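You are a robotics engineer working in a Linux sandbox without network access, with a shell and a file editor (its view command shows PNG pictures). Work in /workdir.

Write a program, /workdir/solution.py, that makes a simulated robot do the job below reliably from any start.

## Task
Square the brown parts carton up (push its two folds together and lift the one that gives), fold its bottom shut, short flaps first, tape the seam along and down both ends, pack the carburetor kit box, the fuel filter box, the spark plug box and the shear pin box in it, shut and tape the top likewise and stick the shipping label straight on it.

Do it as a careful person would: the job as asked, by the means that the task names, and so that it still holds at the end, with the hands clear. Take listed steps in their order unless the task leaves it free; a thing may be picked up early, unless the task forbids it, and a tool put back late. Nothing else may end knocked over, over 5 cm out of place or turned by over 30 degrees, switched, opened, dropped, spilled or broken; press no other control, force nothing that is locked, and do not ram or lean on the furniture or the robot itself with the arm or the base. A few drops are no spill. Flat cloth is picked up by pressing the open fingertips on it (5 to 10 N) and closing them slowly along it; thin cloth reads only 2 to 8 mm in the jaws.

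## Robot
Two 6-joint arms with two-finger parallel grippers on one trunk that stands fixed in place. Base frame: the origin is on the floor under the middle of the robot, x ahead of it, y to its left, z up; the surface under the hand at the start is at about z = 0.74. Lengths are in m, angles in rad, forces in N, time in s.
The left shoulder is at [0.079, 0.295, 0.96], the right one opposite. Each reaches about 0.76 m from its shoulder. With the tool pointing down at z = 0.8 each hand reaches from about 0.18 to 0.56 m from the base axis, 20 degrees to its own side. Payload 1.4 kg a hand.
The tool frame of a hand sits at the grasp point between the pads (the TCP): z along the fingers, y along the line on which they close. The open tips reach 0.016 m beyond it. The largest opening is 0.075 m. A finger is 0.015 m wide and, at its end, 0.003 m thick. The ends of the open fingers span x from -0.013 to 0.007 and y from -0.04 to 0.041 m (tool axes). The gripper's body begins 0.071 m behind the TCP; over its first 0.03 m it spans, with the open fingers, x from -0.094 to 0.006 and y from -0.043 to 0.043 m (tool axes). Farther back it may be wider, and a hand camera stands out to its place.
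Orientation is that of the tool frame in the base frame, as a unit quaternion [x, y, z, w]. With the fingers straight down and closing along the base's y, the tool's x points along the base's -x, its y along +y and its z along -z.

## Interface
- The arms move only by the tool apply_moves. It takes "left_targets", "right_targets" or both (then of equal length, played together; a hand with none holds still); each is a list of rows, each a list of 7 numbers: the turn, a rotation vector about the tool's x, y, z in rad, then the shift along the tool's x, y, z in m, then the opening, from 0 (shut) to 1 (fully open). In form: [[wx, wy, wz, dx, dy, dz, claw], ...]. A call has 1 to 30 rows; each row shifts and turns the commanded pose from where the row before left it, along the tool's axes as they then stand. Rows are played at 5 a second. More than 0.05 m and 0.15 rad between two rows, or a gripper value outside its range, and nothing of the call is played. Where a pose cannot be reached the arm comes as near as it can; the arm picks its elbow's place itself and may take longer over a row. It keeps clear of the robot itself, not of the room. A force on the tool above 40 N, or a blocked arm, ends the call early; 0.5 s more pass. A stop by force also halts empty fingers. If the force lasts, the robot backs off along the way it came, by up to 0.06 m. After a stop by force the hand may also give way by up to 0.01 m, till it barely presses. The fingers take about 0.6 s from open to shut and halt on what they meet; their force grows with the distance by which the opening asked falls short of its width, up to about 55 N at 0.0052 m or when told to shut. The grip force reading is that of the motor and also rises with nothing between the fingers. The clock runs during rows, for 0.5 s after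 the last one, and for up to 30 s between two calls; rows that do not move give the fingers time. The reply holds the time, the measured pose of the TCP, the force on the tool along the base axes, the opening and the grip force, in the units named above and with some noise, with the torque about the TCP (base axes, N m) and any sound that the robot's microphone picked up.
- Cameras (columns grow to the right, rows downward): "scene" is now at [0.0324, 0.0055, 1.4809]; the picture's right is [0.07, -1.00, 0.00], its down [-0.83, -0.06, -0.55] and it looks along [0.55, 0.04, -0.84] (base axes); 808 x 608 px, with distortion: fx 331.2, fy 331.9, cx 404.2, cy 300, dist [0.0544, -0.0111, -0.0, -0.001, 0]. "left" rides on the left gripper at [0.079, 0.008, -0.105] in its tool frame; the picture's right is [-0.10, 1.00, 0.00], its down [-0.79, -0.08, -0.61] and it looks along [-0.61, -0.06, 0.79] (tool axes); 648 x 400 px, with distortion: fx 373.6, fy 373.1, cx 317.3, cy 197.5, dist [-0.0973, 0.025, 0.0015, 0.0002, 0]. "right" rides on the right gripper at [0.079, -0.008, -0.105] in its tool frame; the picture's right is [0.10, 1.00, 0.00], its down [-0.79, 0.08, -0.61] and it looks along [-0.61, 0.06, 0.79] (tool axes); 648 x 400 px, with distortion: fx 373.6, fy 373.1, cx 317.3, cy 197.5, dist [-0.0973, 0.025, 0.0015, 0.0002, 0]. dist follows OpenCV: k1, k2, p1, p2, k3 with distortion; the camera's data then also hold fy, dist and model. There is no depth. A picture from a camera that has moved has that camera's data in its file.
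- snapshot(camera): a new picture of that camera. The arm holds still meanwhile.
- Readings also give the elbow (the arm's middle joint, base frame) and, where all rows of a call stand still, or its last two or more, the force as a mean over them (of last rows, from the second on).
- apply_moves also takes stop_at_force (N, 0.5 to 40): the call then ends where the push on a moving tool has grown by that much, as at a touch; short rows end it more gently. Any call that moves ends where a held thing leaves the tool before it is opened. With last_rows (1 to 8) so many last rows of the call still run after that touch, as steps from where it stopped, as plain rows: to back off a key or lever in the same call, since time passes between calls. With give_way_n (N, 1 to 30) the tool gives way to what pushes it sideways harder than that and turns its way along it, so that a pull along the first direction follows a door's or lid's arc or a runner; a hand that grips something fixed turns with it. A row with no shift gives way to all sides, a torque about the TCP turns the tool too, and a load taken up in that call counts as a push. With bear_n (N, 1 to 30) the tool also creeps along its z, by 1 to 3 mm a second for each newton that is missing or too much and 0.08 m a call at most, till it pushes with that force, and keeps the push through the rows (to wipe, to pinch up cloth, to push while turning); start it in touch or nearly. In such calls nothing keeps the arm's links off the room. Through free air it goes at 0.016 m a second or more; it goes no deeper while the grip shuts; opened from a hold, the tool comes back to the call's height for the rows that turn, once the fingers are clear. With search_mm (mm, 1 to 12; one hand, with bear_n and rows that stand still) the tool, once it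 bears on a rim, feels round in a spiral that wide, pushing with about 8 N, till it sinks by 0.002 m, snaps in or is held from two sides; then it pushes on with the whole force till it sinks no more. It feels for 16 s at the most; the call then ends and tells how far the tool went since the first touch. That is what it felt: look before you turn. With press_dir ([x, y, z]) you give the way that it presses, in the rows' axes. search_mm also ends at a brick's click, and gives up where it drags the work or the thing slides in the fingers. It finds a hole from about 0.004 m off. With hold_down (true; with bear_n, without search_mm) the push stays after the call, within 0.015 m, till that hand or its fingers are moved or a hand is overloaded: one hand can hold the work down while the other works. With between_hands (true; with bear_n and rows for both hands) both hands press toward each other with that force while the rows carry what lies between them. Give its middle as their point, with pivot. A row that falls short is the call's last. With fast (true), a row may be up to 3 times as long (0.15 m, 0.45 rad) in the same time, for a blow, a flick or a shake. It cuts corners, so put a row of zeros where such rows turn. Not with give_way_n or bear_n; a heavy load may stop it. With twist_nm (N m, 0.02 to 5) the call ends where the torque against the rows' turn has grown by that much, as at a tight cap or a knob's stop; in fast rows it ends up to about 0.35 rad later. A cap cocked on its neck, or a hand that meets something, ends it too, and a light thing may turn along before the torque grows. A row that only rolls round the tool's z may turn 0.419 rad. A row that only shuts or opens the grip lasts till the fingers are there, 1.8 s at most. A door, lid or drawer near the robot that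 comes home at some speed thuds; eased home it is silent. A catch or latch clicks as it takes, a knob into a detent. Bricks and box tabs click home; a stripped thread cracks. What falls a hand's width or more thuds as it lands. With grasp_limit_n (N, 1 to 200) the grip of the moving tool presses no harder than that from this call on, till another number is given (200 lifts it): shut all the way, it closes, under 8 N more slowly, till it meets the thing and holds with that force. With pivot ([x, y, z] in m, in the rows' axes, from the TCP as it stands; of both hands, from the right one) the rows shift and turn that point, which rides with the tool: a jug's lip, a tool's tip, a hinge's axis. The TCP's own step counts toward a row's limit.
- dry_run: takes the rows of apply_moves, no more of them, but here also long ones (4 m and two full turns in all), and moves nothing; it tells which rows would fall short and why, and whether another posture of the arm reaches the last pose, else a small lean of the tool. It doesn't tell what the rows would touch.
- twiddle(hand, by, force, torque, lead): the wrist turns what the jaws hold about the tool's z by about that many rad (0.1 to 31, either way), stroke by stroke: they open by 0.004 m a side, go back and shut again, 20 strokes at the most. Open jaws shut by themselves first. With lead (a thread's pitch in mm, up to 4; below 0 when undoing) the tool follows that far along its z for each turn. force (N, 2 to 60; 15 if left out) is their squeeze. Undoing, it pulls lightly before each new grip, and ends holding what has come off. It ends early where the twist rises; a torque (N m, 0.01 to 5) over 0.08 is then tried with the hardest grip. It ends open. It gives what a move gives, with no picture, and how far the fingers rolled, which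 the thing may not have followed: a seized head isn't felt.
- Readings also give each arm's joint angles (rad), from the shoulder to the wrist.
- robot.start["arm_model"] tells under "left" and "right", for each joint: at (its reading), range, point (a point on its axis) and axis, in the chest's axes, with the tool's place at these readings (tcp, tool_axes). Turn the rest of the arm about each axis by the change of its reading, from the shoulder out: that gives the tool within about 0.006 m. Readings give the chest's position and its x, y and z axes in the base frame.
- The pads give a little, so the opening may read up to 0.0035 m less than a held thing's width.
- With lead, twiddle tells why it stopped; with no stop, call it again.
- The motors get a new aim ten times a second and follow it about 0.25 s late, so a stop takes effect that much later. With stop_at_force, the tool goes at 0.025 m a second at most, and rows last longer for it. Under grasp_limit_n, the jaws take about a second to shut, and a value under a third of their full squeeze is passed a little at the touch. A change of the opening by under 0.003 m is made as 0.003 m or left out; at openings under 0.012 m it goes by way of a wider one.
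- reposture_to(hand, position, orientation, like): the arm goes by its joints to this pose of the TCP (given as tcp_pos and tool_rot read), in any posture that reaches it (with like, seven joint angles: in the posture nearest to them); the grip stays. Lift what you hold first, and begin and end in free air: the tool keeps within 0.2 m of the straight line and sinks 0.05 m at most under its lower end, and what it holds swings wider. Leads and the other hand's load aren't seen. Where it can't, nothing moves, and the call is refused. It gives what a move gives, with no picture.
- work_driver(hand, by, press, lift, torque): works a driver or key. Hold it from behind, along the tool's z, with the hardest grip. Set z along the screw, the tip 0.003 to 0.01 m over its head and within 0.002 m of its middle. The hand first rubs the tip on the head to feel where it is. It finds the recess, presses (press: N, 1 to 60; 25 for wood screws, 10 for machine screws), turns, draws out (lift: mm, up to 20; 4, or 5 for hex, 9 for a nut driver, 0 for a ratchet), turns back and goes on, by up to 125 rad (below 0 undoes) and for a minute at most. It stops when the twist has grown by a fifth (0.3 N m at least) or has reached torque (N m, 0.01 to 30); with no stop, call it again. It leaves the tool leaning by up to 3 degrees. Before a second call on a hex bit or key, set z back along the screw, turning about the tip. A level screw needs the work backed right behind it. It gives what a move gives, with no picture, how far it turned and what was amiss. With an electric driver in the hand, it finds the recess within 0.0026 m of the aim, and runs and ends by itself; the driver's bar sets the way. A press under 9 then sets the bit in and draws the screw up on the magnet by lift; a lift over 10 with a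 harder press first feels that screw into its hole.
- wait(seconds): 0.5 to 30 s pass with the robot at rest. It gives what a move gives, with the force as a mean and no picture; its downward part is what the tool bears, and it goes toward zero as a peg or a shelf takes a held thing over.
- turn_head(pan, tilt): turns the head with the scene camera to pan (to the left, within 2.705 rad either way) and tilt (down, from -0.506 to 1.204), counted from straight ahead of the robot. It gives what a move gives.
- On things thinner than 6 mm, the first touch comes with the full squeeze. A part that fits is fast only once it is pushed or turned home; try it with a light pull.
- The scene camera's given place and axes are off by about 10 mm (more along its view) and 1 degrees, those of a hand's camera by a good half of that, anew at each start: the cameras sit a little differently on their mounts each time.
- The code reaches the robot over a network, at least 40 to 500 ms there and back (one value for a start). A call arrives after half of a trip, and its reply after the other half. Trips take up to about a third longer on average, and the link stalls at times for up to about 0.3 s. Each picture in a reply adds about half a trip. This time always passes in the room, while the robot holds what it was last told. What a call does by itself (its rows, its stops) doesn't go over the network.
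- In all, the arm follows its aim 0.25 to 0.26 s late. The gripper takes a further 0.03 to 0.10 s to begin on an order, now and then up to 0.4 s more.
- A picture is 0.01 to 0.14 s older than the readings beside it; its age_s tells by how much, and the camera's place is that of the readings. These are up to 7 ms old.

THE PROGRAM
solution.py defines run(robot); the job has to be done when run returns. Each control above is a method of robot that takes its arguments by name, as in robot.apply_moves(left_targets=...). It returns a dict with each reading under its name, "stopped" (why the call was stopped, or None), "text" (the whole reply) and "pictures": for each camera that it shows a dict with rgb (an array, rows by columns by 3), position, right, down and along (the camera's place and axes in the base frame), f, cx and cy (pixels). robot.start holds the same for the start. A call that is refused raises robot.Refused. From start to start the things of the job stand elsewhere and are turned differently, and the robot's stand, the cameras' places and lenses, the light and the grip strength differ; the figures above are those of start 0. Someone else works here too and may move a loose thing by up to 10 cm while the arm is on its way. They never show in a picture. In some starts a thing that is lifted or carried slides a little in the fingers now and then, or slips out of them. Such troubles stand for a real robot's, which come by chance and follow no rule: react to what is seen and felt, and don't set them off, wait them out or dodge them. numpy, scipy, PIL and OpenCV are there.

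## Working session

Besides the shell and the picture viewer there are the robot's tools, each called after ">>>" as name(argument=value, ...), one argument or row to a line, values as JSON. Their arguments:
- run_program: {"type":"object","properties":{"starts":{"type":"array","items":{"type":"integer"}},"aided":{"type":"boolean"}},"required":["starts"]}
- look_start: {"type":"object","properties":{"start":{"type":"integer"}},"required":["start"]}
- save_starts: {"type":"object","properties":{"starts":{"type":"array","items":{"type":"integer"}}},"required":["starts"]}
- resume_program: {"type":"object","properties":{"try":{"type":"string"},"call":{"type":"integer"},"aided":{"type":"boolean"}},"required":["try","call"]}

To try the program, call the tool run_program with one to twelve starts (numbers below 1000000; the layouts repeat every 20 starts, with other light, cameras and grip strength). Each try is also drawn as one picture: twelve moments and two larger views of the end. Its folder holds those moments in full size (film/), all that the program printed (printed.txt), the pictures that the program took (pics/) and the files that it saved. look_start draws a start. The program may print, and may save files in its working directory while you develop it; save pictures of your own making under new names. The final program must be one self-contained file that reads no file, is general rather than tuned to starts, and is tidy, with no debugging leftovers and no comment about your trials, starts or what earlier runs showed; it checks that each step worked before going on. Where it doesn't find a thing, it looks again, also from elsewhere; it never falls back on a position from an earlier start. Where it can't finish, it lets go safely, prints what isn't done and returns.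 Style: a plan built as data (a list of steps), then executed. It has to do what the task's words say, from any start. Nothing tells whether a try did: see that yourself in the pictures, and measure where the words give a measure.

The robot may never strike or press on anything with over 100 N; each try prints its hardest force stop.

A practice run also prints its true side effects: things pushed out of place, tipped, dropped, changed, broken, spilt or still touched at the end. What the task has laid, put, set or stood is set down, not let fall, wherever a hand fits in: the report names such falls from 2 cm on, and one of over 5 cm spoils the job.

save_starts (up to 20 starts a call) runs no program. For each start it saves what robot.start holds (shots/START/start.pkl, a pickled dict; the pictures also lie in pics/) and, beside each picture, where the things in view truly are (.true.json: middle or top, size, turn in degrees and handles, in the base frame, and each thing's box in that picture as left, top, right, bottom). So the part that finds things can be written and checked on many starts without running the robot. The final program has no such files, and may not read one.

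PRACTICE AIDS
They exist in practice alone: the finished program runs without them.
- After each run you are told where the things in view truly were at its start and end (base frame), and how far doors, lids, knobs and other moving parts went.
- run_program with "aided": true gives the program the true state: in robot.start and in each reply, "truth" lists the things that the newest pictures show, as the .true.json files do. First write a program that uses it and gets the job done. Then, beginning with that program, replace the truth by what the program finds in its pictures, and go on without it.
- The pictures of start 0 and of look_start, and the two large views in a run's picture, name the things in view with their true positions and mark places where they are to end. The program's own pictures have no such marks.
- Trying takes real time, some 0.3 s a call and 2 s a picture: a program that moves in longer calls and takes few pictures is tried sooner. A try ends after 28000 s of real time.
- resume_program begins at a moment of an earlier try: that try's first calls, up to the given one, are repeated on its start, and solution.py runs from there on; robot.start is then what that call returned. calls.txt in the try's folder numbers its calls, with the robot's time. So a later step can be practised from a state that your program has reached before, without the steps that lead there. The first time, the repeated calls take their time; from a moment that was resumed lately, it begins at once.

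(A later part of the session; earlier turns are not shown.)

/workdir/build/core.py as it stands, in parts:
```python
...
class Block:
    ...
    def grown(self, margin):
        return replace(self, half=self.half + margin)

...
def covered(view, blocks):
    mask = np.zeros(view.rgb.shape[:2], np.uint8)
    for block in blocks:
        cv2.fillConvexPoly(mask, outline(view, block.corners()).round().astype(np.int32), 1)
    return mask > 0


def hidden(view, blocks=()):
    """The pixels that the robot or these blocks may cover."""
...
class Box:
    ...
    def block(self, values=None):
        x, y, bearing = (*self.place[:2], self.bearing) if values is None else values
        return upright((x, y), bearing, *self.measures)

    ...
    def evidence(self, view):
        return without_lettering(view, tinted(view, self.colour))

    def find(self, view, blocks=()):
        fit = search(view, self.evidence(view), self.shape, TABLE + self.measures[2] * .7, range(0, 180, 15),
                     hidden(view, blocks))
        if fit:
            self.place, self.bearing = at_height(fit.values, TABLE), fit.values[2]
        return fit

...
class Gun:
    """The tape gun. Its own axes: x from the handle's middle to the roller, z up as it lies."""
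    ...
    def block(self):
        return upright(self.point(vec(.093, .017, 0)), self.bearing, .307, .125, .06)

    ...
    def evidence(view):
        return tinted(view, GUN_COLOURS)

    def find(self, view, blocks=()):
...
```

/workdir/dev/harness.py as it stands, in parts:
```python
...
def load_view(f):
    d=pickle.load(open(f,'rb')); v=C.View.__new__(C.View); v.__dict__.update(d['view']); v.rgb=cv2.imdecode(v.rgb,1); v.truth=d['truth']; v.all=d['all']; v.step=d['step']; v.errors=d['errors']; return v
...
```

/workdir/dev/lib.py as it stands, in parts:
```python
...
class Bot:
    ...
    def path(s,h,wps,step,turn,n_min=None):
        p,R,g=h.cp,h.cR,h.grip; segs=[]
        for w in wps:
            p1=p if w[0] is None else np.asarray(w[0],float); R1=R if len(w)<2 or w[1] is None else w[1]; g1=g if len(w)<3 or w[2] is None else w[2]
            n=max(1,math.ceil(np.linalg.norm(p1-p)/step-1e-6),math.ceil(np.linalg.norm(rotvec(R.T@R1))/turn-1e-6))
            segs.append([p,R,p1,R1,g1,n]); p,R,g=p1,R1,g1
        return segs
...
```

>>> run_program(
  starts=[20,21,22,25,27,29,31,33,34,36,37,38],
  aided=true,
)

```text
start 20: the program ran to its end; ended at 1311 s after 804 calls; force stops 0; side effects: none; picture: runs/100_start20/film.png
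truly, at the start (base frame, m): brown parts carton middle [0.413, 0.027, 0.742], turned -75.0 degrees; carburetor kit box middle [0.301, 0.264, 0.757], turned 61.0 degrees; brown parts carton inside top [0.368, 0.015, 0.818], turned -75.0 degrees; fuel filter box middle [0.413, 0.206, 0.761], turned 171.0 degrees; spark plug box middle [0.573, 0.145, 0.753], turned 87.0 degrees; shear pin box middle [0.355, 0.4, 0.755], turned 145.0 degrees; shipping label middle [0.621, -0.263, 0.815], turned -75.0 degrees; brown parts carton back bottom flap middle [0.364, -0.142, 0.751], turned to 0.0 degrees (shut 90.0, open 0.0); brown parts carton front bottom flap middle [0.325, 0.003, 0.742], turned to 0.0 degrees (shut 90.0, open 0.0); brown parts carton back wall middle [0.452, -0.118, 0.751], turned to 178.0 degrees (shut 90.0, open 0.0); brown parts carton left bottom flap middle [0.321, 0.033, 0.748], turned to 0.0 degrees (shut 90.0, open 0.0); brown parts carton left wall middle [0.406, 0.056, 0.748], turned to 2.0 degrees (shut 90.0, open 0.0); brown parts carton back top flap middle [0.541, -0.094, 0.751], turned to 0.0 degrees (shut 90.0, open 0.0); brown parts carton front top flap middle [0.502, 0.05, 0.742], turned to 0.0 degrees (shut 90.0, open 0.0); brown parts carton left top flap middle [0.49, 0.079, 0.748], turned to 0.0 degrees (shut 90.0, open 0.0); red tape gun middle [0.379, -0.373, 0.769], turned -5.0 degrees
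truly, at the end (base frame, m): brown parts carton middle [0.431, 0.116, 0.795], turned 8.0 degrees; carburetor kit box middle [0.398, 0.071, 0.764], turned 10.0 degrees; fuel filter box middle [0.401, 0.004, 0.768], turned -169.0 degrees; spark plug box middle [0.499, 0.016, 0.76], turned 7.0 degrees; shear pin box middle [0.489, 0.083, 0.762], turned -172.0 degrees; red tape gun middle [0.374, -0.373, 0.769], turned -6.0 degrees
truly, parts that move: brown parts carton back bottom flap turns from 90 (shut) to 0 (open) degrees: 0 at the start, -77.7 to 90.3 on the way, 90 at the end; brown parts carton front bottom flap turns from 90 (shut) to 0 (open) degrees: 0 at the start, 0 to 90.3 on the way, 90 at the end; brown parts carton back wall turns from 90 (shut) to 0 (open) degrees: 178 at the start, 45 to 178 on the way, 92.4 at the end; brown parts carton left bottom flap turns from 90 (shut) to 0 (open) degrees: 0 at the start, 0 to 150.7 on the way, 89.7 at the end; brown parts carton left wall turns from 90 (shut) to 0 (open) degrees: 2 at the start, 2 to 135 on the way, 87.6 at the end; brown parts carton back top flap turns from 90 (shut) to 0 (open) degrees: 0 at the start, -1.5 to 90.3 on the way, 90.2 at the end; brown parts carton front top flap turns from 90 (shut) to 0 (open) degrees: 0 at the start, 0 to 90.3 on the way, 90.3 at the end; brown parts carton left top flap turns from 90 (shut) to 0 (open) degrees: 0 at the start, -79.8 to 135.3 on the way, 90 at the end

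start 21: the program ran to its end; ended at 1295 s after 777 calls; force stops 0; side effects: none; picture: runs/100_start21/film.png
truly, at the start (base frame, m): brown parts carton middle [0.48, 0.015, 0.742], turned -90.0 degrees; carburetor kit box middle [0.596, 0.358, 0.757], turned -162.0 degrees; brown parts carton inside top [0.433, 0.015, 0.818], turned -90.0 degrees; fuel filter box middle [0.438, 0.406, 0.761], turned -26.0 degrees; spark plug box middle [0.59, 0.214, 0.753], turned -137.0 degrees; shear pin box middle [0.374, 0.302, 0.755], turned -178.0 degrees; brown parts carton back bottom flap middle [0.389, -0.135, 0.751], turned to 0.0 degrees (shut 90.0, open 0.0); brown parts carton front bottom flap middle [0.389, 0.015, 0.742], turned to 0.0 degrees (shut 90.0, open 0.0); brown parts carton back wall middle [0.48, -0.135, 0.751], turned to 178.0 degrees (shut 90.0, open 0.0); brown parts carton left bottom flap middle [0.393, 0.045, 0.748], turned to 0.0 degrees (shut 90.0, open 0.0); brown parts carton left wall middle [0.48, 0.045, 0.748], turned to 2.0 degrees (shut 90.0, open 0.0); brown parts carton back top flap middle [0.571, -0.135, 0.751], turned to 0.0 degrees (shut 90.0, open 0.0); brown parts carton front top flap middle [0.571, 0.015, 0.742], turned to 0.0 degrees (shut 90.0, open 0.0); brown parts carton left top flap middle [0.567, 0.045, 0.748], turned to 0.0 degrees (shut 90.0, open 0.0); red tape gun middle [0.489, -0.441, 0.769], turned 2.0 degrees
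truly, at the end (base frame, m): brown parts carton middle [0.428, 0.119, 0.795], turned 9.0 degrees; carburetor kit box middle [0.395, 0.072, 0.764], turned -170.0 degrees; fuel filter box middle [0.403, 0.005, 0.768], turned 11.0 degrees; spark plug box middle [0.499, 0.02, 0.76], turned -172.0 degrees; shear pin box middle [0.489, 0.087, 0.762], turned -172.0 degrees; red tape gun middle [0.51, -0.443, 0.769], turned 0.0 degrees
truly, parts that move: brown parts carton back bottom flap turns from 90 (shut) to 0 (open) degrees: 0 at the start, -65.8 to 90.4 on the way, 90 at the end; brown parts carton front bottom flap turns from 90 (shut) to 0 (open) degrees: 0 at the start, 0 to 90.3 on the way, 90 at the end; brown parts carton back wall turns from 90 (shut) to 0 (open) degrees: 178 at the start, 45 to 178 on the way, 92.5 at the end; brown parts carton left bottom flap turns from 90 (shut) to 0 (open) degrees: 0 at the start, -0.5 to 147.4 on the way, 89.7 at the end; brown parts carton left wall turns from 90 (shut) to 0 (open) degrees: 2 at the start, 2 to 135 on the way, 87.5 at the end; brown parts carton back top flap turns from 90 (shut) to 0 (open) degrees: 0 at the start, -2.3 to 90.3 on the way, 90.2 at the end; brown parts carton front top flap turns from 90 (shut) to 0 (open) degrees: 0 at the start, -1 to 90.3 on the way, 90.3 at the end; brown parts carton left top flap turns from 90 (shut) to 0 (open) degrees: 0 at the start, -78.5 to 135.4 on the way, 90 at the end

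start 22: the program ran to its end; ended at 1317 s after 804 calls; force stops 0; side effects: none; picture: runs/100_start22/film.png
truly, at the start (base frame, m): brown parts carton middle [0.359, -0.049, 0.742], turned -71.0 degrees; carburetor kit box middle [0.316, 0.298, 0.757], turned 180.0 degrees; brown parts carton inside top [0.315, -0.064, 0.818], turned -71.0 degrees; fuel filter box middle [0.542, 0.258, 0.761], turned -8.0 degrees; spark plug box middle [0.3, 0.145, 0.753], turned -114.0 degrees; shear pin box middle [0.535, 0.149, 0.755], turned -52.0 degrees; shipping label middle [0.666, -0.315, 0.815], turned -95.0 degrees; brown parts carton front bottom flap middle [0.273, -0.078, 0.742], turned to 0.0 degrees (shut 90.0, open 0.0); brown parts carton left bottom flap middle [0.267, -0.049, 0.748], turned to 0.0 degrees (shut 90.0, open 0.0); brown parts carton left wall middle [0.349, -0.02, 0.748], turned to 2.0 degrees (shut 90.0, open 0.0); brown parts carton back bottom flap middle [0.322, -0.22, 0.751], turned to 0.0 degrees (shut 90.0, open 0.0); brown parts carton back wall middle [0.408, -0.19, 0.751], turned to 178.0 degrees (shut 90.0, open 0.0); brown parts carton left top flap middle [0.432, 0.008, 0.748], turned to 0.0 degrees (shut 90.0, open 0.0); brown parts carton front top flap middle [0.446, -0.019, 0.742], turned to 0.0 degrees (shut 90.0, open 0.0); brown parts carton back top flap middle [0.495, -0.16, 0.751], turned to 0.0 degrees (shut 90.0, open 0.0); red tape gun middle [0.433, -0.41, 0.769], turned -2.0 degrees
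truly, at the end (base frame, m): brown parts carton middle [0.429, 0.118, 0.795], turned 10.0 degrees; carburetor kit box middle [0.396, 0.069, 0.764], turned -169.0 degrees; fuel filter box middle [0.407, -0.002, 0.768], turned 11.0 degrees; spark plug box middle [0.5, 0.016, 0.76], turned -169.0 degrees; shear pin box middle [0.491, 0.083, 0.762], turned 11.0 degrees; red tape gun middle [0.431, -0.405, 0.769], turned -3.0 degrees
truly, parts that move: brown parts carton front bottom flap turns from 90 (shut) to 0 (open) degrees: 0 at the start, -3.1 to 90.3 on the way, 90 at the end; brown parts carton left bottom flap turns from 90 (shut) to 0 (open) degrees: 0 at the start, -0.1 to 149.3 on the way, 89.7 at the end; brown parts carton left wall turns from 90 (shut) to 0 (open) degrees: 2 at the start, 2 to 135 on the way, 87.4 at the end; brown parts carton back bottom flap turns from 90 (shut) to 0 (open) degrees: 0 at the start, -79.1 to 90.3 on the way, 90 at the end; brown parts carton back wall turns from 90 (shut) to 0 (open) degrees: 178 at the start, 45 to 178 on the way, 92.6 at the end; brown parts carton left top flap turns from 90 (shut) to 0 (open) degrees: 0 at the start, -75.9 to 135.3 on the way, 89.9 at the end; brown parts carton front top flap turns from 90 (shut) to 0 (open) degrees: 0 at the start, -0.7 to 90.3 on the way, 90.2 at the end; brown parts carton back top flap turns from 90 (shut) to 0 (open) degrees: 0 at the start, -1.5 to 90.3 on the way, 90.2 at the end

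start 25: the program ran to its end; ended at 1432 s after 785 calls; force stops 0; side effects: none; picture: runs/100_start25/film.png
truly, at the start (base frame, m): brown parts carton middle [0.43, -0.035, 0.742], turned -90.0 degrees; carburetor kit box middle [0.529, 0.322, 0.757], turned -129.0 degrees; brown parts carton inside top [0.383, -0.035, 0.818], turned -90.0 degrees; fuel filter box middle [0.48, 0.202, 0.761], turned 113.0 degrees; spark plug box middle [0.34, 0.181, 0.753], turned -32.0 degrees; shear pin box middle [0.321, 0.377, 0.755], turned -175.0 degrees; shipping label middle [0.6, -0.355, 0.815], turned -90.0 degrees; brown parts carton back bottom flap middle [0.339, -0.185, 0.751], turned to 0.0 degrees (shut 90.0, open 0.0); brown parts carton front bottom flap middle [0.339, -0.035, 0.742], turned to 0.0 degrees (shut 90.0, open 0.0); brown parts carton left bottom flap middle [0.343, -0.005, 0.748], turned to 0.0 degrees (shut 90.0, open 0.0); brown parts carton back wall middle [0.43, -0.185, 0.751], turned to 178.0 degrees (shut 90.0, open 0.0); brown parts carton left wall middle [0.43, -0.005, 0.748], turned to 2.0 degrees (shut 90.0, open 0.0); brown parts carton back top flap middle [0.521, -0.185, 0.751], turned to 0.0 degrees (shut 90.0, open 0.0); brown parts carton left top flap middle [0.517, -0.005, 0.748], turned to 0.0 degrees (shut 90.0, open 0.0); brown parts carton front top flap middle [0.521, -0.035, 0.742], turned to 0.0 degrees (shut 90.0, open 0.0)
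truly, at the end (base frame, m): brown parts carton middle [0.43, 0.113, 0.795], turned 10.0 degrees; carburetor kit box middle [0.399, 0.062, 0.764], turned -168.0 degrees; fuel filter box middle [0.412, -0.006, 0.768], turned -170.0 degrees; spark plug box middle [0.5, 0.011, 0.76], turned 10.0 degrees; shear pin box middle [0.491, 0.078, 0.762], turned -171.0 degrees; shipping label middle [0.444, 0.07, 0.85], turned -80.0 degrees; red tape gun middle [0.436, -0.482, 0.769], turned 1.0 degrees
truly, parts that move: brown parts carton back bottom flap turns from 90 (shut) to 0 (open) degrees: 0 at the start, -76.6 to 90.3 on the way, 90 at the end; brown parts carton front bottom flap turns from 90 (shut) to 0 (open) degrees: 0 at the start, 0 to 90.3 on the way, 90 at the end; brown parts carton left bottom flap turns from 90 (shut) to 0 (open) degrees: 0 at the start, 0 to 148.9 on the way, 89.7 at the end; brown parts carton back wall turns from 90 (shut) to 0 (open) degrees: 178 at the start, 45 to 178 on the way, 92.6 at the end; brown parts carton left wall turns from 90 (shut) to 0 (open) degrees: 2 at the start, 2 to 135 on the way, 87.4 at the end; brown parts carton back top flap turns from 90 (shut) to 0 (open) degrees: 0 at the start, -1.4 to 90.3 on the way, 90.2 at the end; brown parts carton left top flap turns from 90 (shut) to 0 (open) degrees: 0 at the start, -77.6 to 135.3 on the way, 89.9 at the end; brown parts carton front top flap turns from 90 (shut) to 0 (open) degrees: 0 at the start, -2.6 to 90.3 on the way, 90.2 at the end

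start 27: the program ran to its end; ended at 1406 s after 861 calls; force stops 0; side effects: none; picture: runs/100_start27/film.png
truly, at the start (base frame, m): brown parts carton middle [0.458, -0.125, 0.742], turned -104.0 degrees; carburetor kit box middle [0.542, 0.147, 0.757], turned -168.0 degrees; brown parts carton inside top [0.413, -0.114, 0.818], turned -104.0 degrees; fuel filter box middle [0.665, -0.044, 0.761], turned -176.0 degrees; spark plug box middle [0.385, 0.133, 0.753], turned -159.0 degrees; shear pin box middle [0.52, 0.288, 0.755], turned 14.0 degrees; shipping label middle [0.706, -0.412, 0.815], turned -69.0 degrees; brown parts carton back bottom flap middle [0.334, -0.248, 0.751], turned to 0.0 degrees (shut 90.0, open 0.0); brown parts carton back wall middle [0.422, -0.27, 0.751], turned to 178.0 degrees (shut 90.0, open 0.0); brown parts carton front bottom flap middle [0.37, -0.103, 0.742], turned to 0.0 degrees (shut 90.0, open 0.0); brown parts carton left bottom flap middle [0.381, -0.075, 0.748], turned to 0.0 degrees (shut 90.0, open 0.0); brown parts carton left wall middle [0.466, -0.096, 0.748], turned to 2.0 degrees (shut 90.0, open 0.0); brown parts carton back top flap middle [0.511, -0.293, 0.751], turned to 0.0 degrees (shut 90.0, open 0.0); brown parts carton front top flap middle [0.547, -0.147, 0.742], turned to 0.0 degrees (shut 90.0, open 0.0); brown parts carton left top flap middle [0.551, -0.117, 0.748], turned to 0.0 degrees (shut 90.0, open 0.0)
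truly, at the end (base frame, m): brown parts carton middle [0.429, 0.116, 0.795], turned 11.0 degrees; carburetor kit box middle [0.396, 0.063, 0.764], turned -166.0 degrees; fuel filter box middle [0.405, -0.005, 0.768], turned -170.0 degrees; spark plug box middle [0.5, 0.016, 0.76], turned -167.0 degrees; shear pin box middle [0.489, 0.08, 0.762], turned 15.0 degrees; red tape gun middle [0.552, -0.561, 0.769], turned 2.0 degrees
truly, parts that move: brown parts carton back bottom flap turns from 90 (shut) to 0 (open) degrees: 0 at the start, -78.6 to 90.3 on the way, 90 at the end; brown parts carton back wall turns from 90 (shut) to 0 (open) degrees: 178 at the start, 45 to 178 on the way, 92.6 at the end; brown parts carton front bottom flap turns from 90 (shut) to 0 (open) degrees: 0 at the start, 0 to 90.3 on the way, 90 at the end; brown parts carton left bottom flap turns from 90 (shut) to 0 (open) degrees: 0 at the start, 0 to 150.9 on the way, 89.7 at the end; brown parts carton left wall turns from 90 (shut) to 0 (open) degrees: 2 at the start, 2 to 135 on the way, 87.4 at the end; brown parts carton back top flap turns from 90 (shut) to 0 (open) degrees: 0 at the start, -0.6 to 90.3 on the way, 90.2 at the end; brown parts carton front top flap turns from 90 (shut) to 0 (open) degrees: 0 at the start, -0.3 to 90.3 on the way, 90.2 at the end; brown parts carton left top flap turns from 90 (shut) to 0 (open) degrees: 0 at the start, -76.9 to 135.3 on the way, 89.9 at the end

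start 29: the program ran to its end; ended at 1279 s after 811 calls; force stops 0; side effects: none; picture: runs/100_start29/film.png
truly, at the start (base frame, m): brown parts carton middle [0.348, -0.061, 0.742], turned -62.0 degrees; carburetor kit box middle [0.454, 0.253, 0.757], turned -48.0 degrees; brown parts carton inside top [0.307, -0.084, 0.818], turned -62.0 degrees; fuel filter box middle [0.443, 0.149, 0.761], turned -173.0 degrees; spark plug box middle [0.263, 0.163, 0.753], turned -167.0 degrees; shear pin box middle [0.296, 0.345, 0.755], turned 51.0 degrees; shipping label middle [0.609, -0.359, 0.815], turned -93.0 degrees; brown parts carton left bottom flap middle [0.257, -0.076, 0.748], turned to 0.0 degrees (shut 90.0, open 0.0); brown parts carton front bottom flap middle [0.268, -0.105, 0.742], turned to 0.0 degrees (shut 90.0, open 0.0); brown parts carton left wall middle [0.334, -0.035, 0.748], turned to 2.0 degrees (shut 90.0, open 0.0); brown parts carton back bottom flap middle [0.339, -0.237, 0.751], turned to 0.0 degrees (shut 90.0, open 0.0); brown parts carton back wall middle [0.42, -0.193, 0.751], turned to 178.0 degrees (shut 90.0, open 0.0); brown parts carton left top flap middle [0.411, 0.007, 0.748], turned to 0.0 degrees (shut 90.0, open 0.0); brown parts carton front top flap middle [0.429, -0.018, 0.742], turned to 0.0 degrees (shut 90.0, open 0.0); brown parts carton back top flap middle [0.5, -0.15, 0.751], turned to 0.0 degrees (shut 90.0, open 0.0); label feeder middle [0.635, -0.36, 0.777], turned -93.0 degrees
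truly, at the end (base frame, m): brown parts carton middle [0.419, 0.118, 0.795], turned 11.0 degrees; carburetor kit box middle [0.376, 0.064, 0.764], turned 14.0 degrees; fuel filter box middle [0.387, -0.009, 0.768], turned -168.0 degrees; spark plug box middle [0.495, 0.012, 0.76], turned -175.0 degrees; shear pin box middle [0.473, 0.081, 0.762], turned 11.0 degrees; red tape gun middle [0.402, -0.516, 0.769], turned -2.0 degrees
truly, parts that move: brown parts carton left bottom flap turns from 90 (shut) to 0 (open) degrees: 0 at the start, 0 to 151.6 on the way, 89.7 at the end; brown parts carton front bottom flap turns from 90 (shut) to 0 (open) degrees: 0 at the start, -2.9 to 90.3 on the way, 90 at the end; brown parts carton left wall turns from 90 (shut) to 0 (open) degrees: 2 at the start, 2 to 135 on the way, 87.5 at the end; brown parts carton back bottom flap turns from 90 (shut) to 0 (open) degrees: 0 at the start, -76.9 to 90.3 on the way, 90 at the end; brown parts carton back wall turns from 90 (shut) to 0 (open) degrees: 178 at the start, 45 to 178 on the way, 92.5 at the end; brown parts carton left top flap turns from 90 (shut) to 0 (open) degrees: 0 at the start, -75.5 to 135.3 on the way, 90 at the end; brown parts carton front top flap turns from 90 (shut) to 0 (open) degrees: 0 at the start, 0 to 90.3 on the way, 90.3 at the end; brown parts carton back top flap turns from 90 (shut) to 0 (open) degrees: 0 at the start, -1.6 to 90.3 on the way, 90.2 at the end

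start 31: the program ran to its end; ended at 450 s after 312 calls; force stops 0; side effects: none; picture: runs/100_start31/film.png
truly, at the start (base frame, m): brown parts carton middle [0.373, -0.058, 0.742], turned -119.0 degrees; carburetor kit box middle [0.488, 0.278, 0.757], turned 83.0 degrees; brown parts carton inside top [0.332, -0.035, 0.818], turned -119.0 degrees; fuel filter box middle [0.453, 0.157, 0.761], turned -93.0 degrees; spark plug box middle [0.355, 0.337, 0.753], turned -129.0 degrees; shear pin box middle [0.375, 0.135, 0.755], turned 122.0 degrees; shipping label middle [0.595, -0.313, 0.815], turned -100.0 degrees; brown parts carton back wall middle [0.301, -0.189, 0.751], turned to 178.0 degrees (shut 90.0, open 0.0); brown parts carton back bottom flap middle [0.221, -0.145, 0.751], turned to 0.0 degrees (shut 90.0, open 0.0); brown parts carton left wall middle [0.388, -0.032, 0.748], turned to 2.0 degrees (shut 90.0, open 0.0); brown parts carton front bottom flap middle [0.294, -0.014, 0.742], turned to 0.0 degrees (shut 90.0, open 0.0); brown parts carton back top flap middle [0.38, -0.233, 0.751], turned to 0.0 degrees (shut 90.0, open 0.0); brown parts carton left bottom flap middle [0.312, 0.011, 0.748], turned to 0.0 degrees (shut 90.0, open 0.0); brown parts carton front top flap middle [0.453, -0.102, 0.742], turned to 0.0 degrees (shut 90.0, open 0.0); brown parts carton left top flap middle [0.464, -0.074, 0.748], turned to 0.0 degrees (shut 90.0, open 0.0); red tape gun middle [0.379, -0.37, 0.769], turned 2.0 degrees
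truly, at the end (base frame, m): brown parts carton middle [0.439, 0.028, 0.869], turned 156.0 degrees; shear pin box middle [0.483, 0.263, 0.755], turned -179.0 degrees; shipping label middle [0.595, -0.313, 0.815], turned -100.0 degrees; red tape gun middle [0.379, -0.37, 0.769], turned 2.0 degrees; brown parts carton back wall middle [0.372, -0.11, 0.869], turned to 92.3 degrees (shut 90.0, open 0.0); brown parts carton back bottom flap middle [0.384, -0.082, 0.945], turned to 53.3 degrees (shut 90.0, open 0.0)
truly, parts that move: brown parts carton back wall turns from 90 (shut) to 0 (open) degrees: 178 at the start, 45 to 178 on the way, 92.3 at the end; brown parts carton back bottom flap turns from 90 (shut) to 0 (open) degrees: 0 at the start, -71.9 to 90.3 on the way, 53.3 at the end; brown parts carton left wall turns from 90 (shut) to 0 (open) degrees: 2 at the start, 2 to 135 on the way, 87.7 at the end; brown parts carton front bottom flap turns from 90 (shut) to 0 (open) degrees: 0 at the start, 0 to 90.2 on the way, 52.7 at the end; brown parts carton back top flap turns from 90 (shut) to 0 (open) degrees: 0 at the start, -1.2 to 6.1 on the way, 1.4 at the end; brown parts carton left bottom flap turns from 90 (shut) to 0 (open) degrees: 0 at the start, 0 to 151.8 on the way, 90.7 at the end; brown parts carton front top flap turns from 90 (shut) to 0 (open) degrees: 0 at the start, -1.2 to 3.4 on the way, 0.6 at the end; brown parts carton left top flap turns from 90 (shut) to 0 (open) degrees: 0 at the start, -0.1 to 0 on the way, -0.1 at the end

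start 33: the program ran to its end; ended at 1428 s after 875 calls; force stops 0; side effects: none; picture: runs/100_start33/film.png
truly, at the start (base frame, m): brown parts carton middle [0.38, 0.065, 0.742], turned -90.0 degrees; carburetor kit box middle [0.384, 0.374, 0.757], turned -177.0 degrees; brown parts carton inside top [0.333, 0.065, 0.818], turned -90.0 degrees; fuel filter box middle [0.339, 0.259, 0.761], turned -61.0 degrees; spark plug box middle [0.286, 0.465, 0.753], turned 158.0 degrees; shear pin box middle [0.547, 0.32, 0.755], turned -17.0 degrees; shipping label middle [0.55, -0.255, 0.815], turned -90.0 degrees; brown parts carton back bottom flap middle [0.289, -0.085, 0.751], turned to 0.0 degrees (shut 90.0, open 0.0); brown parts carton front bottom flap middle [0.289, 0.065, 0.742], turned to 0.0 degrees (shut 90.0, open 0.0); brown parts carton back wall middle [0.38, -0.085, 0.751], turned to 178.0 degrees (shut 90.0, open 0.0); brown parts carton left bottom flap middle [0.293, 0.095, 0.748], turned to 0.0 degrees (shut 90.0, open 0.0); brown parts carton left wall middle [0.38, 0.095, 0.748], turned to 2.0 degrees (shut 90.0, open 0.0); brown parts carton back top flap middle [0.471, -0.085, 0.751], turned to 0.0 degrees (shut 90.0, open 0.0); brown parts carton front top flap middle [0.471, 0.065, 0.742], turned to 0.0 degrees (shut 90.0, open 0.0); brown parts carton left top flap middle [0.467, 0.095, 0.748], turned to 0.0 degrees (shut 90.0, open 0.0); label feeder middle [0.576, -0.255, 0.777], turned -90.0 degrees
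truly, at the end (base frame, m): brown parts carton middle [0.435, 0.124, 0.795], turned 9.0 degrees; carburetor kit box middle [0.398, 0.078, 0.764], turned -170.0 degrees; fuel filter box middle [0.407, 0.008, 0.768], turned 8.0 degrees; spark plug box middle [0.498, 0.023, 0.76], turned -171.0 degrees; shear pin box middle [0.49, 0.091, 0.762], turned 11.0 degrees; red tape gun middle [0.377, -0.379, 0.769], turned 2.0 degrees
truly, parts that move: brown parts carton back bottom flap turns from 90 (shut) to 0 (open) degrees: 0 at the start, -54.5 to 90.3 on the way, 90 at the end; brown parts carton front bottom flap turns from 90 (shut) to 0 (open) degrees: 0 at the start, -2.2 to 90.3 on the way, 90 at the end; brown parts carton back wall turns from 90 (shut) to 0 (open) degrees: 178 at the start, 45 to 178 on the way, 90.5 at the end; brown parts carton left bottom flap turns from 90 (shut) to 0 (open) degrees: 0 at the start, 0 to 148.8 on the way, 89.7 at the end; brown parts carton left wall turns from 90 (shut) to 0 (open) degrees: 2 at the start, 2 to 135 on the way, 89.5 at the end; brown parts carton back top flap turns from 90 (shut) to 0 (open) degrees: 0 at the start, -6.4 to 90.3 on the way, 90.2 at the end; brown parts carton front top flap turns from 90 (shut) to 0 (open) degrees: 0 at the start, -1 to 90.3 on the way, 90.2 at the end; brown parts carton left top flap turns from 90 (shut) to 0 (open) degrees: 0 at the start, -67.7 to 135.3 on the way, 89.9 at the end

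start 34: the program ran to its end; ended at 1616 s after 846 calls; force stops 0; side effects: none; picture: runs/100_start34/film.png
truly, at the start (base frame, m): carburetor kit box middle [0.417, 0.276, 0.757], turned -2.0 degrees; brown parts carton inside top [0.201, 0.016, 0.818], turned -87.0 degrees; fuel filter box middle [0.386, 0.189, 0.761], turned 143.0 degrees; spark plug box middle [0.242, 0.265, 0.753], turned -20.0 degrees; shear pin box middle [0.244, 0.393, 0.755], turned -167.0 degrees; shipping label middle [0.518, -0.277, 0.815], turned -79.0 degrees; brown parts carton left wall middle [0.246, 0.049, 0.748], turned to 2.0 degrees (shut 90.0, open 0.0); brown parts carton left top flap middle [0.333, 0.054, 0.748], turned to 0.0 degrees (shut 90.0, open 0.0); brown parts carton front top flap middle [0.339, 0.024, 0.742], turned to 0.0 degrees (shut 90.0, open 0.0); brown parts carton back wall middle [0.257, -0.131, 0.751], turned to 178.0 degrees (shut 90.0, open 0.0); brown parts carton back top flap middle [0.348, -0.125, 0.751], turned to 0.0 degrees (shut 90.0, open 0.0); brown parts carton left bottom flap middle [0.159, 0.044, 0.748], turned to 0.0 degrees (shut 90.0, open 0.0); brown parts carton back bottom flap middle [0.166, -0.136, 0.751], turned to 0.0 degrees (shut 90.0, open 0.0); carton leaflet middle [0.656, 0.142, 0.873], turned -93.0 degrees; label feeder middle [0.543, -0.272, 0.777], turned -79.0 degrees
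truly, at the end (base frame, m): brown parts carton middle [0.429, 0.117, 0.795], turned 10.0 degrees; carburetor kit box middle [0.402, 0.07, 0.764], turned 14.0 degrees; fuel filter box middle [0.402, -0.009, 0.768], turned -164.0 degrees; spark plug box middle [0.502, 0.017, 0.76], turned 13.0 degrees; shear pin box middle [0.489, 0.082, 0.762], turned -168.0 degrees; shipping label middle [0.44, 0.074, 0.85], turned -79.0 degrees; red tape gun middle [0.334, -0.429, 0.769], turned 3.0 degrees
truly, parts that move: brown parts carton left wall turns from 90 (shut) to 0 (open) degrees: 2 at the start, 2 to 135 on the way, 87.4 at the end; brown parts carton left top flap turns from 90 (shut) to 0 (open) degrees: 0 at the start, -65.1 to 135.3 on the way, 89.9 at the end; brown parts carton front top flap turns from 90 (shut) to 0 (open) degrees: 0 at the start, -1.5 to 90.3 on the way, 90.2 at the end; brown parts carton back wall turns from 90 (shut) to 0 (open) degrees: 178 at the start, 45 to 178 on the way, 92.6 at the end; brown parts carton back top flap turns from 90 (shut) to 0 (open) degrees: 0 at the start, -0.6 to 90.3 on the way, 90.2 at the end; brown parts carton left bottom flap turns from 90 (shut) to 0 (open) degrees: 0 at the start, 0 to 153 on the way, 89.7 at the end; brown parts carton back bottom flap turns from 90 (shut) to 0 (open) degrees: 0 at the start, -80.9 to 90.3 on the way, 90 at the end; brown parts carton front bottom flap turns from 90 (shut) to 0 (open) degrees: 0 at the start, 0 to 90.4 on the way, 90 at the end

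start 36: the program ran to its end; ended at 461 s after 288 calls; force stops 0; side effects: none; picture: runs/100_start36/film.png
truly, at the start (base frame, m): brown parts carton middle [0.33, 0.015, 0.742], turned -90.0 degrees; carburetor kit box middle [0.411, 0.402, 0.757], turned -75.0 degrees; brown parts carton inside top [0.283, 0.015, 0.818], turned -90.0 degrees; fuel filter box middle [0.4, 0.277, 0.761], turned -153.0 degrees; spark plug box middle [0.368, 0.169, 0.753], turned 2.0 degrees; shear pin box middle [0.245, 0.395, 0.755], turned 153.0 degrees; shipping label middle [0.5, -0.305, 0.815], turned -90.0 degrees; brown parts carton front bottom flap middle [0.239, 0.015, 0.742], turned to 0.0 degrees (shut 90.0, open 0.0); brown parts carton back bottom flap middle [0.239, -0.135, 0.751], turned to 0.0 degrees (shut 90.0, open 0.0); brown parts carton left bottom flap middle [0.243, 0.045, 0.748], turned to 0.0 degrees (shut 90.0, open 0.0); brown parts carton back wall middle [0.33, -0.135, 0.751], turned to 178.0 degrees (shut 90.0, open 0.0); brown parts carton left wall middle [0.33, 0.045, 0.748], turned to 2.0 degrees (shut 90.0, open 0.0); brown parts carton front top flap middle [0.421, 0.015, 0.742], turned to 0.0 degrees (shut 90.0, open 0.0); brown parts carton back top flap middle [0.421, -0.135, 0.751], turned to 0.0 degrees (shut 90.0, open 0.0); brown parts carton left top flap middle [0.417, 0.045, 0.748], turned to 0.0 degrees (shut 90.0, open 0.0); label feeder middle [0.526, -0.305, 0.777], turned -90.0 degrees
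truly, at the end (base frame, m): brown parts carton middle [0.455, 0.037, 0.869], turned 155.0 degrees; carburetor kit box middle [0.411, 0.402, 0.757], turned -75.0 degrees; fuel filter box middle [0.301, 0.277, 0.761], turned -180.0 degrees; spark plug box middle [0.483, 0.279, 0.753], turned 0.0 degrees; shipping label middle [0.5, -0.305, 0.815], turned -90.0 degrees; red tape gun middle [0.339, -0.441, 0.769], turned 2.0 degrees; label feeder middle [0.526, -0.305, 0.777], turned -90.0 degrees
truly, parts that move: brown parts carton front bottom flap turns from 90 (shut) to 0 (open) degrees: 0 at the start, 0 to 90.3 on the way, 53.2 at the end; brown parts carton back bottom flap turns from 90 (shut) to 0 (open) degrees: 0 at the start, -68.9 to 90.3 on the way, 53.3 at the end; brown parts carton left bottom flap turns from 90 (shut) to 0 (open) degrees: 0 at the start, 0 to 148.7 on the way, 90 at the end; brown parts carton back wall turns from 90 (shut) to 0 (open) degrees: 178 at the start, 45 to 178 on the way, 92.6 at the end; brown parts carton left wall turns from 90 (shut) to 0 (open) degrees: 2 at the start, 2 to 135 on the way, 87.4 at the end; brown parts carton front top flap turns from 90 (shut) to 0 (open) degrees: 0 at the start, 0 to 3.1 on the way, 1.6 at the end; brown parts carton back top flap turns from 90 (shut) to 0 (open) degrees: 0 at the start, -1.6 to 2.7 on the way, 1.5 at the end; brown parts carton left top flap turns from 90 (shut) to 0 (open) degrees: 0 at the start, -0.1 to 0 on the way, -0.1 at the end

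start 37: the program ran to its end; ended at 1342 s after 830 calls; force stops 0; side effects: none; picture: runs/100_start37/film.png
truly, at the start (base frame, m): brown parts carton middle [0.295, 0.029, 0.742], turned -66.0 degrees; carburetor kit box middle [0.51, 0.436, 0.757], turned -66.0 degrees; brown parts carton inside top [0.252, 0.01, 0.818], turned -66.0 degrees; fuel filter box middle [0.42, 0.282, 0.761], turned 158.0 degrees; spark plug box middle [0.259, 0.451, 0.753], turned -143.0 degrees; shear pin box middle [0.262, 0.249, 0.755], turned 65.0 degrees; shipping label middle [0.501, -0.236, 0.815], turned -96.0 degrees; brown parts carton left wall middle [0.282, 0.056, 0.748], turned to 2.0 degrees (shut 90.0, open 0.0); brown parts carton left bottom flap middle [0.203, 0.02, 0.748], turned to 0.0 degrees (shut 90.0, open 0.0); brown parts carton front bottom flap middle [0.212, -0.009, 0.742], turned to 0.0 degrees (shut 90.0, open 0.0); brown parts carton back wall middle [0.357, -0.108, 0.751], turned to 178.0 degrees (shut 90.0, open 0.0); brown parts carton back bottom flap middle [0.273, -0.145, 0.751], turned to 0.0 degrees (shut 90.0, open 0.0); brown parts carton left top flap middle [0.362, 0.093, 0.748], turned to 0.0 degrees (shut 90.0, open 0.0); brown parts carton front top flap middle [0.378, 0.067, 0.742], turned to 0.0 degrees (shut 90.0, open 0.0); brown parts carton back top flap middle [0.44, -0.07, 0.751], turned to 0.0 degrees (shut 90.0, open 0.0); label feeder middle [0.527, -0.238, 0.777], turned -96.0 degrees
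truly, at the end (base frame, m): brown parts carton middle [0.432, 0.152, 0.795], turned 8.0 degrees; carburetor kit box middle [0.399, 0.107, 0.764], turned 11.0 degrees; fuel filter box middle [0.399, 0.04, 0.768], turned -170.0 degrees; spark plug box middle [0.493, 0.053, 0.76], turned -172.0 degrees; shear pin box middle [0.489, 0.119, 0.762], turned 8.0 degrees; red tape gun middle [0.369, -0.434, 0.769], turned -21.0 degrees
truly, parts that move: brown parts carton left wall turns from 90 (shut) to 0 (open) degrees: 2 at the start, 2 to 135 on the way, 87.8 at the end; brown parts carton left bottom flap turns from 90 (shut) to 0 (open) degrees: 0 at the start, 0 to 152.9 on the way, 89.7 at the end; brown parts carton front bottom flap turns from 90 (shut) to 0 (open) degrees: 0 at the start, -3 to 90.3 on the way, 90 at the end; brown parts carton back wall turns from 90 (shut) to 0 (open) degrees: 178 at the start, 45 to 178 on the way, 92.2 at the end; brown parts carton back bottom flap turns from 90 (shut) to 0 (open) degrees: 0 at the start, -75.6 to 90.3 on the way, 90 at the end; brown parts carton left top flap turns from 90 (shut) to 0 (open) degrees: 0 at the start, -76.2 to 135.2 on the way, 89.9 at the end; brown parts carton front top flap turns from 90 (shut) to 0 (open) degrees: 0 at the start, -2.4 to 90.3 on the way, 90.3 at the end; brown parts carton back top flap turns from 90 (shut) to 0 (open) degrees: 0 at the start, -1.1 to 90.3 on the way, 90.2 at the end

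start 38: the program ran to its end; ended at 1213 s after 782 calls; force stops 0; side effects: none; picture: runs/100_start38/film.png
truly, at the start (base frame, m): brown parts carton middle [0.42, 0.105, 0.742], turned -67.0 degrees; carburetor kit box middle [0.447, 0.335, 0.757], turned -79.0 degrees; brown parts carton inside top [0.376, 0.086, 0.818], turned -67.0 degrees; fuel filter box middle [0.6, 0.307, 0.761], turned 14.0 degrees; spark plug box middle [0.323, 0.305, 0.753], turned -12.0 degrees; shear pin box middle [0.336, 0.403, 0.755], turned -5.0 degrees; shipping label middle [0.698, -0.182, 0.815], turned -110.0 degrees; brown parts carton back bottom flap middle [0.394, -0.069, 0.751], turned to 0.0 degrees (shut 90.0, open 0.0); brown parts carton front bottom flap middle [0.336, 0.069, 0.742], turned to 0.0 degrees (shut 90.0, open 0.0); brown parts carton left bottom flap middle [0.327, 0.098, 0.748], turned to 0.0 degrees (shut 90.0, open 0.0); brown parts carton left wall middle [0.408, 0.132, 0.748], turned to 2.0 degrees (shut 90.0, open 0.0); brown parts carton left top flap middle [0.489, 0.166, 0.748], turned to 0.0 degrees (shut 90.0, open 0.0); brown parts carton back wall middle [0.478, -0.033, 0.751], turned to 178.0 degrees (shut 90.0, open 0.0); brown parts carton front top flap middle [0.504, 0.14, 0.742], turned to 0.0 degrees (shut 90.0, open 0.0); brown parts carton back top flap middle [0.562, 0.002, 0.751], turned to 0.0 degrees (shut 90.0, open 0.0); red tape gun middle [0.437, -0.354, 0.769], turned -23.0 degrees
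truly, at the end (base frame, m): brown parts carton middle [0.432, 0.115, 0.795], turned 8.0 degrees; carburetor kit box middle [0.404, 0.069, 0.764], turned 9.0 degrees; fuel filter box middle [0.408, 0.001, 0.768], turned 10.0 degrees; spark plug box middle [0.501, 0.014, 0.76], turned 9.0 degrees; shear pin box middle [0.494, 0.081, 0.762], turned 9.0 degrees; red tape gun middle [0.421, -0.352, 0.769], turned -25.0 degrees
truly, parts that move: brown parts carton back bottom flap turns from 90 (shut) to 0 (open) degrees: 0 at the start, -61.3 to 90.3 on the way, 90 at the end; brown parts carton front bottom flap turns from 90 (shut) to 0 (open) degrees: 0 at the start, 0 to 90.3 on the way, 90 at the end; brown parts carton left bottom flap turns from 90 (shut) to 0 (open) degrees: 0 at the start, 0 to 151.6 on the way, 89.7 at the end; brown parts carton left wall turns from 90 (shut) to 0 (open) degrees: 2 at the start, 2 to 135 on the way, 87.5 at the end; brown parts carton left top flap turns from 90 (shut) to 0 (open) degrees: 0 at the start, -75.2 to 135.2 on the way, 89.9 at the end; brown parts carton back wall turns from 90 (shut) to 0 (open) degrees: 178 at the start, 45 to 178 on the way, 92.5 at the end; brown parts carton front top flap turns from 90 (shut) to 0 (open) degrees: 0 at the start, -0.2 to 90.3 on the way, 90.2 at the end; brown parts carton back top flap turns from 90 (shut) to 0 (open) degrees: 0 at the start, -0.9 to 90.3 on the way, 90.2 at the end
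```

```bash
cd /workdir; dev/st 100 130; grep -h "stuck" runs/100_*/log.txt | cut -c1-70; grep -h "ease" runs/100_start3[16]/log.txt
```

```text
100_start20 END done t 1311 real 1695
100_start21 END done t 1295 real 1645
100_start22 END done t 1316 real 1673
100_start25 END done t 1431 real 1737
100_start27 #116 1 'the fuel filter box is not where it was') @see_box:2200<grip_box:2219<move_box:2262<clear_work_area:227
    #596 21 '(stopped in row 5 (left hand): the held thing left the tool; the commanded pose is now the measured one)') @travel:657<travel:1215<pack:2329
    END done t 1406 real 1768
100_start29 END done t 1279 real 1623
100_start31 #275 8 'the tape gun has been moved') @confirm:1255<grip_gun:1790<turn_gun:1842
    #285 8 'the tape gun has been moved') @confirm:1255<grip_gun:1790<turn_gun:1842
    #295 8 'the tape gun has been moved') @confirm:1255<grip_gun:1790<turn_gun:1842
    #305 8 'the tape gun has been moved') @confirm:1255<grip_gun:1790<turn_gun:1842
    END FAIL 8 t 450 real 557
100_start33 #182 6 'the far flap is not creased') @fold_short_flaps:1688
    #215 6 'the far flap is not creased') @fold_short_flaps:1688
    #555 20 'the spark plug box is not where it was') @see_box:2200<grip_box:2219<pack:2318
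    END done t 1428 real 1752
100_start34 #750 29 '(stopped in row 10 (right hand): the held thing left the tool; the commanded pose is now the measured one)') @grip_gun:1798<return_gun:1848
    END done t 1616 real 1940
100_start36 #251 8 'the tape gun has been moved') @confirm:1255<grip_gun:1790<turn_gun:1842
    #261 8 'the tape gun has been moved') @confirm:1255<grip_gun:1790<turn_gun:1842
    #271 8 'the tape gun has been moved') @confirm:1255<grip_gun:1790<turn_gun:1842
    #281 8 'the tape gun has been moved') @confirm:1255<grip_gun:1790<turn_gun:1842
    END FAIL 8 t 461 real 551
100_start37 END done t 1342 real 1691
100_start38 END done t 1213 real 1566
    stuck 4m 34m -203m 98 (true [-4,34,-3] 0 0 )
    stuck 1m 34m -522m 98 (true [-1,34,-3] 0 0 )
    stuck 0m 35m -190m 97 (true [1,34,-3] 0 0 )
    stuck 1m 32m 250m 97 (true [3,32,-3] 0 0 )
    stuck 2m 33m -314m 97 (true [-1,33,-3] 0 0 )
    stuck 7m 32m 1.2 98 (true [-6,31,-3] 2 0 )
    stuck 2m 32m 1.4 95 (true [4,32,-3] 1 0 )
    stuck 5m 33m 500m 98 (true [0,33,-3] 1 0 )
    stuck 3m 35m 972m 97 (true [0,34,-3] 0 0 )
    stuck 1m 32m -1.3 98 (true [3,31,-3] -1 0 )
    ease -354m
    ease 231m
    ease -327m
    ease 325m
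```

```bash
cd /workdir; grep -h "confirm" runs/100_*/log.txt runs/09[567]_*/log.txt | awk '{print $2,$3,$NF}' | sort | uniq -c | sort -k2,3 -k4n | awk '{printf "%s:%sx%s ",$2,$4,$1}'; echo; cat > /tmp/cf.py <<'EOF'
import sys,glob,re; sys.path.insert(0,'/workdir/dev')
import harness as H, numpy as np, cv2
from scipy.ndimage import binary_dilation
C=H.C; tiles=[]
for d,a,b in (('100_start31',273,275),('100_start36',249,251)):
    before,now=[H.load_view(f'/workdir/runs/{d}/v{n}_scene.pkl') for n in (a,b)]
    g=C.Gun(); g.find(before)
    near = C.covered(now, [g.block().grown(.06)]) & ~C.hidden(before) & ~C.hidden(now)
    new = near & (g.evidence(now) > .5) & ~binary_dilation(g.evidence(before) > -.5, iterations=3)
    im=now.rgb.copy(); im[new]=(0,255,0)
    tiles.append(np.hstack([x[180:460,380:760] for x in (before.rgb,now.rgb,im)]))
cv2.imwrite('/workdir/pics/a.png',np.vstack(tiles)[...,::-1])
EOF
python3 /tmp/cf.py
```

```text
confirm:1255:carry_out:2604x8 flat:0x62 flat:1x2 flat:2x1 flat:5x1 tape:0x117 tape:1x3 tape:2x4 tape:3x1 tape:4x1 tape:6x1 tape:9x1 tape:10x1 tape:12x1 tape:14x1 tape:15x1 tape:19x1 tape:21x1 tape:23x1 tape:24x1 tape:53x1 tape:54x2 tape:57x1 tape:59x3 tape:60x1 
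```

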